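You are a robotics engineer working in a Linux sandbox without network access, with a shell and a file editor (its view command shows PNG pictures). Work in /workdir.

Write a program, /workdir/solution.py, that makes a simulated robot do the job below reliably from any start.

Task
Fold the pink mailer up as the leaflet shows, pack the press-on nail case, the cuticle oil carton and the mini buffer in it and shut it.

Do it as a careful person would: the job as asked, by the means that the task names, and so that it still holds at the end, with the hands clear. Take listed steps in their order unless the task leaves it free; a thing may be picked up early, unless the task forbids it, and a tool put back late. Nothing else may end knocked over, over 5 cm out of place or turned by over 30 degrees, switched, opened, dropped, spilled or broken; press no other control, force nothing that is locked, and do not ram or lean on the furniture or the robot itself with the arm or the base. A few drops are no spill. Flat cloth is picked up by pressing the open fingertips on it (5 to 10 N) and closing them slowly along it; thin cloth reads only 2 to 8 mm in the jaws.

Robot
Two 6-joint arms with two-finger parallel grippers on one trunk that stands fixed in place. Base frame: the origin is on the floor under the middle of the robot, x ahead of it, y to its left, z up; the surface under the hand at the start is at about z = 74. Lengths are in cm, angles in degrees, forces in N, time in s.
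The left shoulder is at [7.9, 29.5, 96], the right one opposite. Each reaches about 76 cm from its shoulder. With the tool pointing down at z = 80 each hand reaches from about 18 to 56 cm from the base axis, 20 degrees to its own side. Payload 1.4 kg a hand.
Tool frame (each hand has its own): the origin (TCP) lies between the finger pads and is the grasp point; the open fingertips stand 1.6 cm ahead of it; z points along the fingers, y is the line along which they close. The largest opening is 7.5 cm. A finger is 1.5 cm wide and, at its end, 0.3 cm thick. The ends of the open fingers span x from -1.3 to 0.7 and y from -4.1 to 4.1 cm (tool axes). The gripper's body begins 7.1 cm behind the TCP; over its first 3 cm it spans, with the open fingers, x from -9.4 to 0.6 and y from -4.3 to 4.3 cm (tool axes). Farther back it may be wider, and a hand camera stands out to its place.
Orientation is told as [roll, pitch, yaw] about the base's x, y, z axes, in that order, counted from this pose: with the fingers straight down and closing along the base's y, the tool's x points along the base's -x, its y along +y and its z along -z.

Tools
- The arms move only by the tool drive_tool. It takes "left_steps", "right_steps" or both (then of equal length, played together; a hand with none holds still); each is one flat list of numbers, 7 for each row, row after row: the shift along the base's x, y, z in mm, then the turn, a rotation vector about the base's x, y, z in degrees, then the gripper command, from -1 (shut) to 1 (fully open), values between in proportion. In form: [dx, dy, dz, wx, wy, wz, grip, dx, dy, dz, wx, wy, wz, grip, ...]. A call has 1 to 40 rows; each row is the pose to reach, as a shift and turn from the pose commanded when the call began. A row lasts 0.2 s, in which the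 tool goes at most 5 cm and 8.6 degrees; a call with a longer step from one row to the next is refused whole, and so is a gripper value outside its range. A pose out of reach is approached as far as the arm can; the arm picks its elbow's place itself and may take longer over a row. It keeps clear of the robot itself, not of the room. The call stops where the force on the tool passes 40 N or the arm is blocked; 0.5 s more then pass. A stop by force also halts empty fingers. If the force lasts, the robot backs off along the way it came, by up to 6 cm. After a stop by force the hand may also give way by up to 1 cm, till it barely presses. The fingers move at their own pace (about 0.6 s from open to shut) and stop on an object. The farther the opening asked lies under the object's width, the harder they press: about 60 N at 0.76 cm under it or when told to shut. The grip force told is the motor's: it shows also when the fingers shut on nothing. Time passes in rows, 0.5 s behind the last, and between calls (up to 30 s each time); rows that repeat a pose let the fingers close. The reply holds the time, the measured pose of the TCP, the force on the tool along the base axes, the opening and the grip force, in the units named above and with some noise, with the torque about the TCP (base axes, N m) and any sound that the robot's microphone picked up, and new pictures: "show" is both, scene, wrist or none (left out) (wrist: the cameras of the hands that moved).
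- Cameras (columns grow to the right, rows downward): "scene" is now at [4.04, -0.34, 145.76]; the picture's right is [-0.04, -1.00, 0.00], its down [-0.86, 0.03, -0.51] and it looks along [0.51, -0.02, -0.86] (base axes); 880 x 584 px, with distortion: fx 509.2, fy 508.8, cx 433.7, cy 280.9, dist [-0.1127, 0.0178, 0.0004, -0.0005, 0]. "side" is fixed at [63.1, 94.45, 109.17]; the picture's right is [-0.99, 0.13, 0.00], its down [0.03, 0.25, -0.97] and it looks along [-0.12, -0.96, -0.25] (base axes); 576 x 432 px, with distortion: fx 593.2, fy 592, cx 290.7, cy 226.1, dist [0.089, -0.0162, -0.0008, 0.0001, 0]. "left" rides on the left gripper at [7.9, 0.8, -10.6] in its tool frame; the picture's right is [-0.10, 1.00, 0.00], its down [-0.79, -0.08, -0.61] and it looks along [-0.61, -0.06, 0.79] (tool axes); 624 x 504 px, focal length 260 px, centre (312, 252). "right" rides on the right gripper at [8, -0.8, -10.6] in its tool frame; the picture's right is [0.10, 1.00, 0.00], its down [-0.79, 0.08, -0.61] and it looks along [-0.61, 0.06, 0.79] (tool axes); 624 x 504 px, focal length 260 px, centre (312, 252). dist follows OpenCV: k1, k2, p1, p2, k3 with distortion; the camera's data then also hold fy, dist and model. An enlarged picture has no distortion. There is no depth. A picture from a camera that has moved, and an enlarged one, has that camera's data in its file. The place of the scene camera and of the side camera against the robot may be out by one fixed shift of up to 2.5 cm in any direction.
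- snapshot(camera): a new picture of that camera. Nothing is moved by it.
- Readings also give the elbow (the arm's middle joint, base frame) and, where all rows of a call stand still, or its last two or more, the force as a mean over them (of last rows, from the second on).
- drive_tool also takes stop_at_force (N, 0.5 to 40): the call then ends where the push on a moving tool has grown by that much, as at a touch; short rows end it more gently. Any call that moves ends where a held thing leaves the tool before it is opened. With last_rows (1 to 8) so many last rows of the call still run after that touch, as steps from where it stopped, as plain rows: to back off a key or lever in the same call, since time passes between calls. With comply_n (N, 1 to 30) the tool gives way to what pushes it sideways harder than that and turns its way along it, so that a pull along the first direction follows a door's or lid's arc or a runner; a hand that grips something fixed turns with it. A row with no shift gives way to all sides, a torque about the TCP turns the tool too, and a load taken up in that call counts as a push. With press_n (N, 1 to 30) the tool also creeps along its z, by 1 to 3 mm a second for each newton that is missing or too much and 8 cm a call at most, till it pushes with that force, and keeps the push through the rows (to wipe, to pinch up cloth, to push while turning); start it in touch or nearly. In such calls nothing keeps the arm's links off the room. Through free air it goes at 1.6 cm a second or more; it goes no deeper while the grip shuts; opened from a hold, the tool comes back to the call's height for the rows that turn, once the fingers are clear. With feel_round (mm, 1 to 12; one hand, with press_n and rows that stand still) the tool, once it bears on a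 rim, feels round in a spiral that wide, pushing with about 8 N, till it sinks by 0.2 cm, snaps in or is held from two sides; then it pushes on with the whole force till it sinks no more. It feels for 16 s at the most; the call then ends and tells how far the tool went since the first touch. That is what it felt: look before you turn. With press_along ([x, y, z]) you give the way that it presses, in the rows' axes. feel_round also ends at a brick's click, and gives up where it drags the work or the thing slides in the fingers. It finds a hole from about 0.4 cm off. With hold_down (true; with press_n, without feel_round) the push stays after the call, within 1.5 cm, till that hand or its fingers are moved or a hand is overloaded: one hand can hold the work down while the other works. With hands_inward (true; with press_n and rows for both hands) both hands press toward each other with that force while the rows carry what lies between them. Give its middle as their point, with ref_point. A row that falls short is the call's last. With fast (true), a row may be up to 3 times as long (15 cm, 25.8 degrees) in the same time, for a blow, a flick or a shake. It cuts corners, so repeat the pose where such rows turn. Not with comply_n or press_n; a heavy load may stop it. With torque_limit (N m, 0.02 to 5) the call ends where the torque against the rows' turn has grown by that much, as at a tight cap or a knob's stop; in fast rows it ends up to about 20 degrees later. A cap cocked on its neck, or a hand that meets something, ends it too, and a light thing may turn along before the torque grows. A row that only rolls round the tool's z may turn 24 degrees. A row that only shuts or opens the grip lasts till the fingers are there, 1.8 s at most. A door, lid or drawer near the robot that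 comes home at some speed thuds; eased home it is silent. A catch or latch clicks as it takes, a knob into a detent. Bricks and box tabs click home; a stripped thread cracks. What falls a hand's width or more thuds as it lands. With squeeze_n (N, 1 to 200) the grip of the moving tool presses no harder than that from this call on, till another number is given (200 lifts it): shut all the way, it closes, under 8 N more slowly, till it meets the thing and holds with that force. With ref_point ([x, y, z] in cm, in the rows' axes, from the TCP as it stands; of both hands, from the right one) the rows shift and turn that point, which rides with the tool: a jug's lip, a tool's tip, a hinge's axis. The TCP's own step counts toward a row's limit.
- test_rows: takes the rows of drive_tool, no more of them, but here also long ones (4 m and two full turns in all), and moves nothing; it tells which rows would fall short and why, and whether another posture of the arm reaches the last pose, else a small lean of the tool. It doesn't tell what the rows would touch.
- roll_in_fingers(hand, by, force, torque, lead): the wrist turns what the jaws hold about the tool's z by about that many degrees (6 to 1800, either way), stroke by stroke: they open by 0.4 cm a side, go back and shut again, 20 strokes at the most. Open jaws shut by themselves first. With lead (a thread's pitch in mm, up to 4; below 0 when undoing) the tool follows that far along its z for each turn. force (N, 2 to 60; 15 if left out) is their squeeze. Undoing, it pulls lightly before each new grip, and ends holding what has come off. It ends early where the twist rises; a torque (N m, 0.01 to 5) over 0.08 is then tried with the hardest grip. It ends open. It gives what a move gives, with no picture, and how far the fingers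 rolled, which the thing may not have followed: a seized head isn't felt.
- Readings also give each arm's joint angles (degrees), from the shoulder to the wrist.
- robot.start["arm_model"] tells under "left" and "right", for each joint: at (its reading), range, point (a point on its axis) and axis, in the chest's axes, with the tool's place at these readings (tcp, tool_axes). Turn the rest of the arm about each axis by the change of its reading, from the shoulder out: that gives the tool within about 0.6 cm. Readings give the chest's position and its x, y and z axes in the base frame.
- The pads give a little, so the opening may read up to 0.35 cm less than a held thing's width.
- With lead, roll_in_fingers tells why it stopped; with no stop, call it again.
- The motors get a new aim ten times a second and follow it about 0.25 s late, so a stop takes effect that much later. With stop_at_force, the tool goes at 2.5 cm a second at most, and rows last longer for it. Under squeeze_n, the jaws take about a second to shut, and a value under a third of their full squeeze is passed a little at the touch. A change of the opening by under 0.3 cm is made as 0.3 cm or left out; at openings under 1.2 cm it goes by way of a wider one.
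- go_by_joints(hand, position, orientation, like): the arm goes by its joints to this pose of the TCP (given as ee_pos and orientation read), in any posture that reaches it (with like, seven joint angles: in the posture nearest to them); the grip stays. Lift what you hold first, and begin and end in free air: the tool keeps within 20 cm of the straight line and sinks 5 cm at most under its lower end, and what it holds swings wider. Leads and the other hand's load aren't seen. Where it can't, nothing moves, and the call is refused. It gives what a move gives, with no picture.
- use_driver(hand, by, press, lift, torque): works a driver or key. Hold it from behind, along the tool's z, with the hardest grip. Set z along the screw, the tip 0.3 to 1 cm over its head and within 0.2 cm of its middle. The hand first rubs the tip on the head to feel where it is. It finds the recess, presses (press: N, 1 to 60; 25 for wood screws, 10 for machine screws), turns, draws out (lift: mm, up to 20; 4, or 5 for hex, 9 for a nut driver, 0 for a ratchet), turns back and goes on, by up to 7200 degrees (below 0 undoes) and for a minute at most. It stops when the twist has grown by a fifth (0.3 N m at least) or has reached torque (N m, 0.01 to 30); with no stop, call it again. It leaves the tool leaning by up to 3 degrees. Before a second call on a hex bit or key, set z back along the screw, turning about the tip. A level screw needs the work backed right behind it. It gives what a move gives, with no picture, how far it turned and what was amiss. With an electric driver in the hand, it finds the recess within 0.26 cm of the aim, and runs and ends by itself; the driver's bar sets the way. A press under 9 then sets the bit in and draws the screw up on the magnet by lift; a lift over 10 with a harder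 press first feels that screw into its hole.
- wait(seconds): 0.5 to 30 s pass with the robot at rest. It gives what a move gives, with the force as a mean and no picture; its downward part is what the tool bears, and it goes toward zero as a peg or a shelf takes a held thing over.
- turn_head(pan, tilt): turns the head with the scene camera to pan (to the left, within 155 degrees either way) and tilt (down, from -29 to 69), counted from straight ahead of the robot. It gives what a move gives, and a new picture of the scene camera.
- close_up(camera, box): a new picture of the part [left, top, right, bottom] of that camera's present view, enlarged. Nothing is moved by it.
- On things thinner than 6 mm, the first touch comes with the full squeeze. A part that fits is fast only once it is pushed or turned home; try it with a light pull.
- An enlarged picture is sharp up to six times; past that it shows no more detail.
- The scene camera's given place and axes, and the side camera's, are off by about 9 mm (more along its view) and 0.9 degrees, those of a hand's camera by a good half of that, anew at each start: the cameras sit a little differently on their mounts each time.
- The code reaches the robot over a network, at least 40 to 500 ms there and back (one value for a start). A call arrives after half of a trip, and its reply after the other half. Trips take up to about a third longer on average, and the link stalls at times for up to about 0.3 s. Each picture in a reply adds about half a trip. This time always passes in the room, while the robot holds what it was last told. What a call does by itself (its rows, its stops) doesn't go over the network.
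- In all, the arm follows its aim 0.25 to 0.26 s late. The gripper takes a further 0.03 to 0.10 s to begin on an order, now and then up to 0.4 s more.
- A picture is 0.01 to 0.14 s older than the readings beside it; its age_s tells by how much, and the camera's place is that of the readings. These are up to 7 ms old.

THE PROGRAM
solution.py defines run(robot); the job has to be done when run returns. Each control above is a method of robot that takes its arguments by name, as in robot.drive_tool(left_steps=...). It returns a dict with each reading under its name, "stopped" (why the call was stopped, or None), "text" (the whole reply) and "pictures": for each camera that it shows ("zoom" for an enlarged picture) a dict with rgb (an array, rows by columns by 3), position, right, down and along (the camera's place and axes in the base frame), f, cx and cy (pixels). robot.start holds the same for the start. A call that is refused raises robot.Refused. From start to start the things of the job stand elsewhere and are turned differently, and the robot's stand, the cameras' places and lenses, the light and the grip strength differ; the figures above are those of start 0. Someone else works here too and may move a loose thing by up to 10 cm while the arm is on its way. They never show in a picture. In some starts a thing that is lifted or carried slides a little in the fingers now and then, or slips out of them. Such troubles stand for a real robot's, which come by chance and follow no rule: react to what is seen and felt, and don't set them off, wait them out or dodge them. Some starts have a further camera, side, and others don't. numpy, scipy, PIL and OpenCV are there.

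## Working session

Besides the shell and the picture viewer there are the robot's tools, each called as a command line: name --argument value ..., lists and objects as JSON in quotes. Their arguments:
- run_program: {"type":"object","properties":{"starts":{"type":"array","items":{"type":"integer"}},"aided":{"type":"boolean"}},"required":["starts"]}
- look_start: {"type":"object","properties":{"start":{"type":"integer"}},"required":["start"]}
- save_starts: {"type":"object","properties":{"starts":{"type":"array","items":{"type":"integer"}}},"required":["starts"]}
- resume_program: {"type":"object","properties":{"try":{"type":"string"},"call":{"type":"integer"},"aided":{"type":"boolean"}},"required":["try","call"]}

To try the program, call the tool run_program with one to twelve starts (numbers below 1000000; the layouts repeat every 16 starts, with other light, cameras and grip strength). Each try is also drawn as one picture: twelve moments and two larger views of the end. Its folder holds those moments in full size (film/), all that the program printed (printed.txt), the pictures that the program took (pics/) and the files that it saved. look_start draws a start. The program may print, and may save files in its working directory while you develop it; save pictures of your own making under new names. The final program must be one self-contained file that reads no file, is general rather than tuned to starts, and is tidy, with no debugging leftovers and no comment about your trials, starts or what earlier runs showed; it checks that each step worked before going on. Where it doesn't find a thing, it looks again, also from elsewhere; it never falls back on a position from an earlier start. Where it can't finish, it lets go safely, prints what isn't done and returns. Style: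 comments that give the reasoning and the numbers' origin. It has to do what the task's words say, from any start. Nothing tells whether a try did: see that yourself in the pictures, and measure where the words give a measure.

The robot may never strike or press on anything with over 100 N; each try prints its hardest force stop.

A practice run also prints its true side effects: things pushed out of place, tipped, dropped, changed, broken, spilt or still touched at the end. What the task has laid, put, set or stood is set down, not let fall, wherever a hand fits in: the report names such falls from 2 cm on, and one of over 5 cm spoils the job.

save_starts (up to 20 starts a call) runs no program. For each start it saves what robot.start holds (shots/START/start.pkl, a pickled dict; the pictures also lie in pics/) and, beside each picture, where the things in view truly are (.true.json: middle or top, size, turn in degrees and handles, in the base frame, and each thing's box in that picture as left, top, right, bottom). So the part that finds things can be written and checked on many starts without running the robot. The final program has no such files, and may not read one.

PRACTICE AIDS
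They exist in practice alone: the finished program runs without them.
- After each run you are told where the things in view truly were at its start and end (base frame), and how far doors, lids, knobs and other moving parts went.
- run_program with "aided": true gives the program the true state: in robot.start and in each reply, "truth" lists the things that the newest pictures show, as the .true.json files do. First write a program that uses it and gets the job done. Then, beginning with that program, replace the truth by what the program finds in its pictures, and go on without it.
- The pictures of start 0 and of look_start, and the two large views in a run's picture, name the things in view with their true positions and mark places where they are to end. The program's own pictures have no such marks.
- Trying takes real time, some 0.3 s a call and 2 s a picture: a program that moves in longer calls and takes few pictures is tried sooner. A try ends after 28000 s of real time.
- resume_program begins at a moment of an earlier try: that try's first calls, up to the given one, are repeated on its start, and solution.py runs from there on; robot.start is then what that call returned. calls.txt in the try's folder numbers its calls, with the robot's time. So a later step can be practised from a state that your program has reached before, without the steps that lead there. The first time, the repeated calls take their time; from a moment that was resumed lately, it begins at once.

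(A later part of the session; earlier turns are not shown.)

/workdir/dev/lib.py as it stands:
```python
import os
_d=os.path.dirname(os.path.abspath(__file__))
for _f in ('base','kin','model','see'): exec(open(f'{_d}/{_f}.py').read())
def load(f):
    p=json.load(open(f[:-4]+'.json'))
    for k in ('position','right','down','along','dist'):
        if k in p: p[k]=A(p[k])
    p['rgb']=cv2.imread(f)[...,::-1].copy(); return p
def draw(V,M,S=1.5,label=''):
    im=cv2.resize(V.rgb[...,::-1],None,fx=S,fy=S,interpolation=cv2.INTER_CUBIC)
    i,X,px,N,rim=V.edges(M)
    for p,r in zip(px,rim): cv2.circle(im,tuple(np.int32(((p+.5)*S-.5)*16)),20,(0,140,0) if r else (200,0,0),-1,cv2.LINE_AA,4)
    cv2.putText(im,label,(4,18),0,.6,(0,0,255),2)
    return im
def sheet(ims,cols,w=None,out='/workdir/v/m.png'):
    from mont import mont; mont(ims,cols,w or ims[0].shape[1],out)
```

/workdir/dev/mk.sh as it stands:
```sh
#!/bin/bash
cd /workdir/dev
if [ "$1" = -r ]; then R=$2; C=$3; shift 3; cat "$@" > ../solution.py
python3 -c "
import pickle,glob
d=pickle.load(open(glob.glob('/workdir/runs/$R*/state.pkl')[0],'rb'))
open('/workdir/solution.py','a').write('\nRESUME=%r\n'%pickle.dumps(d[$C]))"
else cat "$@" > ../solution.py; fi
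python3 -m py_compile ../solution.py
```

```bash
cd /workdir; ls; ls src dev; wc -l src/*.py dev/*.py
```

```text
__pycache__
dev
pics
runs
shots
solution.py
src
start0
v
dev:
base.py
e1.py
e2.py
e3.py
e4.py
e5.py
e6.py
e7.py
e8.py
fl.py
kin.py
lib.py
mk.sh
model.py
mont.py
prim.py
rect.py
see.py
t.py
top.py

src:
a_geo.py
b_arm.py
c_rig.py
d_model.py
lib.py
mk.sh
t.py
   83 src/a_geo.py
   93 src/b_arm.py
  115 src/c_rig.py
  108 src/d_model.py
   10 src/lib.py
   11 src/t.py
  112 dev/base.py
   18 dev/e1.py
    9 dev/e2.py
    4 dev/e3.py
   12 dev/e4.py
    8 dev/e5.py
    5 dev/e6.py
   23 dev/e7.py
   12 dev/e8.py
   40 dev/fl.py
   54 dev/kin.py
   16 dev/lib.py
   49 dev/model.py
   14 dev/mont.py
   94 dev/prim.py
   17 dev/rect.py
  138 dev/see.py
   13 dev/t.py
   18 dev/top.py
 1076 total
```

```bash
cd /workdir/src; cat a_geo.py b_arm.py
```

```text
from itertools import product

import cv2
import numpy as np
from scipy.optimize import least_squares
from scipy.spatial.transform import Rotation

# ---------------------------------------------------------------- geometry (cm, degrees, N)

TABLE = 74.0
UP = np.array([0.0, 0.0, 1.0])
HANDS = ('left', 'right')
OTHER = {'left': 'right', 'right': 'left'}


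def vec(*a):
    return np.array(a[0] if len(a) == 1 else a, float)


def norm(v):
    return np.linalg.norm(v, axis=-1)


def unit(v):
    return vec(v) / (norm(v)[..., None] + 1e-12)


def dot(a, b):
    return (a * b).sum(-1)


def cos(deg):
    return np.cos(np.radians(deg))


def sin(deg):
    return np.sin(np.radians(deg))


def atan2(y, x):
    return np.degrees(np.arctan2(y, x))


def wrap(deg, period=360):
    return (deg + period / 2) % period - period / 2


def spin(w):
    """The rotation matrix of a rotation vector."""
    return Rotation.from_rotvec(w, degrees=True).as_matrix()


def rot(axis, deg):
    return spin(unit(axis) * deg)


def rotvec(R):
    return Rotation.from_matrix(R).as_rotvec(degrees=True)


def axes(z, x):
    """Tool axes with the fingers along z and the camera's side as near to x as can be."""
    z = unit(z)
    x = unit(x - z * dot(x, z)[..., None])
    return np.stack([x, np.cross(z, x), z], -1)


def project(cam, P):
    P = np.atleast_2d(P) - cam['position']
    depth = P @ cam['along']
    x, y = P @ cam['right'] / depth, P @ cam['down'] / depth
    if 'dist' in cam:
        k1, k2, p1, p2, k3 = cam['dist']
        r = x * x + y * y
        k = 1 + k1 * r + k2 * r * r + k3 * r ** 3
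        x, y = x * k + 2 * p1 * x * y + p2 * (r + 2 * x * x), y * k + p1 * (r + 2 * y * y) + 2 * p2 * x * y
    return np.stack([cam['f'] * x + cam['cx'], cam.get('fy', cam['f']) * y + cam['cy']], -1)


class Failed(Exception):
    """A step did not work; the text says which."""


# ---------------------------------------------------------------- the arms

# Link lengths and joint ranges as robot.start['arm_model'] gives them; the left arm mirrors the right.
MIRROR = {'right': 1, 'left': -1}
FOOT = {'right': vec(6, -30, 96), 'left': vec(6, 30, 96)}
UPPER_ARM, FOREARM, FOREARM_BEND, WRIST = 26.4, 25.22, 13.76, 7.39
TCP_FROM_WRIST = vec(4.39, 0, 16.63)
RANGES = vec([(-148, 173), (-88, 118), (2, 175), (-88, 88), (2, 178), (-118, 118)])
TIP = 1.6
WIDE = 7.5


def arm_plane(azimuth):
    """The way out from the shoulder, and the way across the arm's plane."""
    out = np.stack([cos(azimuth), sin(azimuth), 0 * azimuth], -1)
    return out, np.cross(UP, out)


def dipped(out, deg):
    return out * cos(deg)[..., None] - UP * sin(deg)[..., None]


def ik(hand, P, R):
    """Joint angles for TCP poses, the degrees left to the nearest limit, and shoulder, elbow and wrist joints."""
    wrist = P - R @ TCP_FROM_WRIST
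    azimuth = atan2(wrist[..., 1] - FOOT[hand][1], wrist[..., 0] - FOOT[hand][0])
    out, across = arm_plane(azimuth)
    x, z = R[..., 0], R[..., 2]
    pitch = atan2(-z[..., 2], dot(z, out))
    swing = np.degrees(np.arcsin(np.clip(dot(z, across), -1, 1)))
    shoulder, knuckle = FOOT[hand] + 2 * out, wrist - WRIST * dipped(out, pitch)
    span = norm(knuckle - shoulder)

    def angle_between(a, b, opposite):
        return np.degrees(np.arccos(np.clip((a * a + b * b - opposite ** 2) / (2 * a * b), -1, 1)))
    q2 = 90 - atan2((knuckle - shoulder)[..., 2], dot(knuckle - shoulder, out)) - angle_between(UPPER_ARM, span, FOREARM)
    q3 = 180 - angle_between(UPPER_ARM, FOREARM, span) + FOREARM_BEND
    x0, m = -dipped(out, pitch - 90), MIRROR[hand]
    q = np.stack([m * azimuth, q2, q3, pitch - q2 - q3 + 90, 90 - m * swing, m * atan2(dot(np.cross(x0, x), z), dot(x0, x))], -1)
    # A straight elbow is a limit too: a centimetre of reach left counts as 8 degrees.
    margin = np.minimum(np.minimum(q - RANGES[:, 0], RANGES[:, 1] - q).min(-1), 8 * (UPPER_ARM + FOREARM - span))
    return q, margin, (shoulder, shoulder + UPPER_ARM * dipped(out, q2 - 90), knuckle, wrist)


def fk(hand, q):
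    m = MIRROR[hand]
    out, across = arm_plane(m * q[..., 0])
    forearm = q[..., 1] + q[..., 2] - 90
    pitch, swing, roll = forearm + q[..., 3], (m * (90 - q[..., 4]))[..., None], m * q[..., 5:]
    wrist = (FOOT[hand] + 2 * out + UPPER_ARM * dipped(out, q[..., 1] - 90)
             + FOREARM * dipped(out, forearm - FOREARM_BEND) + WRIST * dipped(out, pitch))
    z, x0 = dipped(out, pitch) * cos(swing) + across * sin(swing), -dipped(out, pitch - 90)
    R = axes(z, x0 * cos(roll) + np.cross(z, x0) * sin(roll))
    return wrist + R @ TCP_FROM_WRIST, R


def hand_balls():
    """Balls that fill a hand, as the pictures show it: x, y, z, radius, and the side to which each opens."""
    # A finger is a plate that widens at 45 degrees away from the camera, toward its 'heel', and thickens to 2.4 cm.
    levels = [(1.35, .3, -.4, 2), (0.2, .55, -1.7, 2), (-1.1, .75, -2.9, 3), (-2.4, 1.2, -4, 4), (-3.7, 1.7, -5, 4), (-5.2, 2.3, -8.6, 6)]
    balls = [(x, s * t / 2, z, t / 2, s) for z, t, heel, n in levels for x in np.linspace(.6 - t / 2, heel, n) for s in (-1, 1)]
    fingers = len(balls)
    balls += [(x, y, -7.5, 1.4, 0) for x in (-.7, -3.3, -5.9, -8.5) for y in (-3, -1, 1, 3)]
    balls += [(-4.4, 0, z, 3, 0) for z in (-10.5, -13, -15.5, -18)]
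    balls += [(8.5, 0, -12, 2.3, 0), (5, 0, -12.4, .9, 0), (3, 0, -12.4, .9, 0), (1, 0, -12.4, .9, 0)]
    return vec(balls), fingers


BALLS, FINGER_BALLS = hand_balls()
END_BALLS = 8


def body(hand, P, R, opening):
    """Middles and radii of balls that fill hand and arm, and the degrees left to the joints' limits."""
    _, margin, (shoulder, elbow, knuckle, wrist) = ik(hand, P, R)
    local = BALLS[:, :3] + (np.asarray(opening)[..., None] * BALLS[:, 4] / 2)[..., None] * vec(0, 1, 0)
    back = unit(np.cross(wrist - knuckle, np.cross(UP, wrist - FOOT[hand])))
    arm = [wrist + 5.5 * back, knuckle + 4 * back] + [knuckle + (elbow - knuckle) * k for k in np.linspace(0, 1, 6)]
    arm.append((shoulder + elbow) / 2)
    X = np.concatenate([P[..., None, :] + local @ np.swapaxes(R, -1, -2), np.stack(arm, -2)], -2)
    return X, np.r_[BALLS[:, 3], 3.4, 3.4, 4.2, 4.2, 4.4, 4.6, 5, 5.5, 5.5], margin


def fingertip(R, opening, toward):
    """From the TCP to the end of the gripping face of the finger that is farther toward a direction."""
    return R[..., 2] * TIP + R[..., 1] * (np.sign(dot(R[..., 1], toward)) * opening / 2)[..., None]


def corner_drop(R):
    """How far the lower corner of a leaning finger's 1.2 cm wide end lies under its middle."""
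    return 0.6 * np.abs(R[..., 2, 0])[..., None] * UP
```

```bash
cd /workdir/src; cat c_rig.py d_model.py; cat mk.sh lib.py
```

```text
# ---------------------------------------------------------------- moving

# Friction stops each joint this far short of its aim (read off aim and arrival in free moves, less a sixth).
SLACK = vec(0.28, 1.15, 0.85, 1.1, 1.0, 0.9)
DOWN = [0, 0, -1]


class Hand:
    """What is known of one hand. Poses are true ones: readings put right by what its camera last saw."""

    def __init__(self, name, reading):
        self.name = name
        self.shift, self.turn = np.zeros(3), np.eye(3)
        self.heading = np.zeros(6)
        self.mounts = []
        self.holding = None
        self.read(reading)
        self.jaws = self.opening
        self.resume()

    def read(self, reading):
        turned = Rotation.from_euler('xyz', reading[self.name + '_orientation'], degrees=True).as_matrix()
        self.raw = vec(reading[self.name + '_ee_pos']), turned @ np.diag([-1.0, 1.0, -1.0])
        self.opening = reading[self.name + '_opening']
        self.force = vec(reading[self.name + '_ft_force'])

    def resume(self):
        """Take the place where the hand is as its aim; rows are relative, so whatever presses it there stays."""
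        self.joints = ik(self.name, *self.raw)[0]

    @property
    def pose(self):
        return self.raw[0] + self.shift, self.turn @ self.raw[1]

    @property
    def aim(self):
        p, R = fk(self.name, self.joints)
        return p + self.shift, self.turn @ R

    def command(self, p, R):
        """Aim at a pose, and give the one to command: each joint is led by its slack in the way that it moves."""
        q = ik(self.name, p - self.shift, self.turn.T @ R)[0]
        self.heading = np.clip(self.heading + (q - self.joints) / 0.15, -1, 1)
        self.joints = q
        return self.commanded()

    def commanded(self):
        return fk(self.name, self.joints + SLACK * self.heading)


class Rig:
    """The robot's calls, and the newest readings."""

    def __init__(self, robot):
        self.robot = robot
        self.hands = {name: Hand(name, robot.start) for name in HANDS}
        self.reply = robot.start

    def call(self, name, **args):
        self.reply = getattr(self.robot, name)(**args)
        for hand in self.hands.values():
            if hand.name + '_ee_pos' in self.reply:
                hand.read(self.reply)
        return self.reply

    def picture(self, camera):
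        return self.call('snapshot', camera=camera)['pictures'][camera]

    def move(self, name, path, step=2.5, rest=0, **options):
        """Drive through poses (p, R, opening; None keeps the last). True if nothing stopped the hand."""
        hand = self.hands[name]
        rows = [(*hand.commanded(), 0)]
        for p, R, jaws in path:
            p0, R0 = hand.aim
            shift, turn = (0 * p0 if p is None else p - p0), (0 * p0 if R is None else rotvec(R @ R0.T))
            hand.jaws = hand.jaws if jaws is None else jaws
            n = int(max(norm(shift) / step, norm(turn) / 7) - 1e-3) + 1
            for k in np.arange(1, n + 1) / n:
                (a, Ra, _), (b, Rb) = rows[-1], hand.command(p0 + shift * k, spin(turn * k) @ R0)
                w = rotvec(Rb @ Ra.T)
                parts = int(max(norm(b - a) / 4.9, norm(w) / 8.5)) + 1
                rows += [(a + (b - a) * j, spin(w * j) @ Ra, hand.jaws) for j in np.arange(1, parts + 1) / parts]
        rows += rows[-1:] * rest
        for first in range(0, len(rows) - 1, 40):
            p0, R0, _ = rows[first]
            steps = [float(v) for p, R, jaws in rows[first + 1:first + 41]
                     for v in (*(10 * (p - p0)), *rotvec(R @ R0.T), np.clip(2 * jaws / WIDE - 1, -1, 1))]
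            reply = self.call('drive_tool', **{name + '_steps': steps}, **options)
            if reply['stopped'] or 'out of reach' in reply['text']:
                hand.heading *= 0
                hand.resume()
                return False
        return True

    def go(self, name, p=None, R=None, jaws=None, **options):
        return self.move(name, [(p, R, jaws)], **options)

    def nudge(self, name, shift, jaws=None, **options):
        return self.go(name, self.hands[name].aim[0] + shift, None, jaws, **options)

    def settle(self, name, p, R, within=0.2, tries=2):
        """Add what the hand still lacks of a pose to its aim."""
        hand = self.hands[name]
        for _ in range(tries):
            at, turned = hand.pose
            error = rotvec(R @ turned.T)
            if norm(p - at) < within and norm(error) < 2.5:
                break
            self.go(name, hand.aim[0] + 0.9 * (p - at), spin(0.7 * error) @ hand.aim[1])

    def press(self, name, force, rows=8, **options):
        self.go(name, rest=rows - 1, press_n=force, press_along=DOWN, **options)
        self.hands[name].resume()


# ---------------------------------------------------------------- the mailer

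CARD = 0.3


def blank():
    """Panel -> (parent, a point of its crease, the way out from it, outline), measured on the flat blank.

    u runs to the right and v to the back, from the middle of the base.
    """
    def box(u0, u1, v0, v1):
        return [(u0, v0), (u1, v0), (u1, v1), (u0, v1)]
    tuck = [(-8.17, 23.6), (8.17, 23.6), (8.17, 27.5), (6.4, 29.3), (-6.4, 29.3), (-8.17, 27.5)]
    ear = [(9.5, 6.1), (14.95, 6.1), (14.95, 10.3), (12.35, 11.75), (9.5, 11.75)]
    wing = [(8.73 + 5.27 * k, 12.4 + 5.0 * k ** 1.8) for k in np.linspace(0, 1, 6)] + [(14, 21.1), (8.73, 23)]
    inner = [(16.82, -5.6), (22.85, -5.3), (22.85, 5.3), (16.82, 5.6)]
    panels = {'base': (None, (0, 0), (1, 0), box(-9.82, 9.82, -5.9, 5.9)),
              'front': ('base', (0, -5.9), (0, -1), box(-9.48, 9.48, -12.2, -5.9)),
              'back': ('base', (0, 5.9), (0, 1), box(-9.48, 9.48, 5.9, 12.2)),
              'lid': ('back', (0, 12.2), (0, 1), box(-8.73, 8.73, 12.2, 23.6)),
              'tuck': ('lid', (0, 23.6), (0, 1), tuck)}
    for side, s in (('R', 1), ('L', -1)):
        for name, parent, crease, outline in (('fear', 'front', 9.5, [(u, -v) for u, v in ear]), ('bear', 'back', 9.5, ear),
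                                              ('wing', 'lid', 8.73, wing), ('outer', 'base', 9.82, box(9.82, 16.12, -5.9, 5.9)),
                                              ('top', 'outer' + side, 16.12, box(16.12, 16.82, -5.6, 5.6)),
                                              ('inner', 'top' + side, 16.82, inner)):
            panels[name + side] = parent, (s * crease, 0), (s, 0), [(s * u, v) for u, v in outline]
    return panels


def half_planes(outline):
    """Inward normals and offsets of a convex outline's sides."""
    P = vec(outline)
    N = unit((np.roll(P, -1, 0) - P)[:, ::-1] * (-1, 1))
    N *= np.sign(dot(P.mean(0) - P, N))[:, None]
    return N.T, dot(P, N)


PANELS = blank()
SIDES = {name: half_planes(panel[3]) for name, panel in PANELS.items()}
SIGN = {'R': 1, 'L': -1}


def springs_back_to(bend):
    """The angle at which a crease rests after it was bent this far (a line through measured pairs)."""
    return 0.62 * max(bend - 14, 0)


def bend_for(rest):
    return rest / 0.62 + 14


class Mailer:
    """The middle and turn of the base, and the angle of every crease."""

    def __init__(self, centre, yaw, **angles):
        self.centre, self.yaw = vec(centre[0], centre[1], TABLE), yaw
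        self.angle = {name: angles.get(name, 0.0) for name in PANELS}
        self.R = rot(UP, yaw)
        self.u, self.v = self.R[:, 0], self.R[:, 1]
        self.frames = {'base': (self.R, self.centre + UP * CARD / 2)}

    def but(self, **angles):
        return Mailer(self.centre, self.yaw, **{**self.angle, **angles})

    def moved(self, centre, yaw):
        return Mailer(centre, yaw, **self.angle)

    def at(self, u, v, z=0.0):
        return self.centre + self.R @ vec(u, v, z)

    def local(self, p):
        return (p - self.centre) @ self.R

    def frame(self, name):
        """Turn and shift that take a panel from the flat blank to where it is."""
        if name not in self.frames:
            parent, crease, out, _ = PANELS[name]
            R, t = self.frame(parent)
            Q = R @ rot((out[1], -out[0], 0), self.angle[name])
            self.frames[name] = Q, t + (R - Q) @ vec(*crease, 0)
        return self.frames[name]

    def on(self, name, u, v, w=0.0):
        """Where a point of the blank is; w is its height over the middle of the card."""
        R, t = self.frame(name)
        return t + R @ vec(u, v, w)

    def crease(self, name):
        """A point of a panel's crease, the way out from it on the flat, and the way that the panel first rises."""
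        parent, point, out, _ = PANELS[name]
        R = self.frame(parent)[0]
        return self.on(parent, *point), R @ vec(*out, 0), R[:, 2]

    def outline(self, name):
        return vec([self.on(name, *p) for p in PANELS[name][3]])

    def beside(self, name, X):
        """How far points lie outside a panel's outline (below 0: inside), and how far over its middle."""
        R, t = self.frame(name)
        L, (N, offset) = (X - t) @ R, SIDES[name]
        return (offset - L[..., :2] @ N).max(-1), L[..., 2]

    def gap(self, name, X):
        outside, over = self.beside(name, X)
        return np.hypot(np.maximum(outside, 0), over) - CARD / 2


#!/bin/bash
# mk.sh [-r RUN CALL] extra files...   (core files a_..p_ are always included)
cd /workdir/src
R=; if [ "$1" = -r ]; then R=$2; C=$3; shift 3; fi
cat [a-p]_*.py "$@" > ../solution.py
[ -n "$R" ] && python3 -c "
import pickle,glob
d=pickle.load(open(glob.glob('/workdir/runs/$R*/state.pkl')[0],'rb'))
open('/workdir/solution.py','a').write('\nRESUME=%r\n'%d[$C])"
python3 -m py_compile ../solution.py
import glob as _g, json, os, sys, time, pickle
for _f in sorted(_g.glob('/workdir/src/[a-p]_*.py')): exec(compile(open(_f).read(), _f, 'exec'))
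np.set_printoptions(precision=2, suppress=True, linewidth=200)
def load(f):
    p=json.load(open(f[:-4]+'.json'))
    for k in ('position','right','down','along','dist'):
        if k in p: p[k]=vec(p[k])
    p['rgb']=cv2.imread(f)[...,::-1].copy(); return p
def sheet(ims,cols,w=None,out='/workdir/v/m.png'):
    sys.path.append('/workdir/dev'); from mont import mont; mont(ims,cols,w or ims[0].shape[1],out)
```

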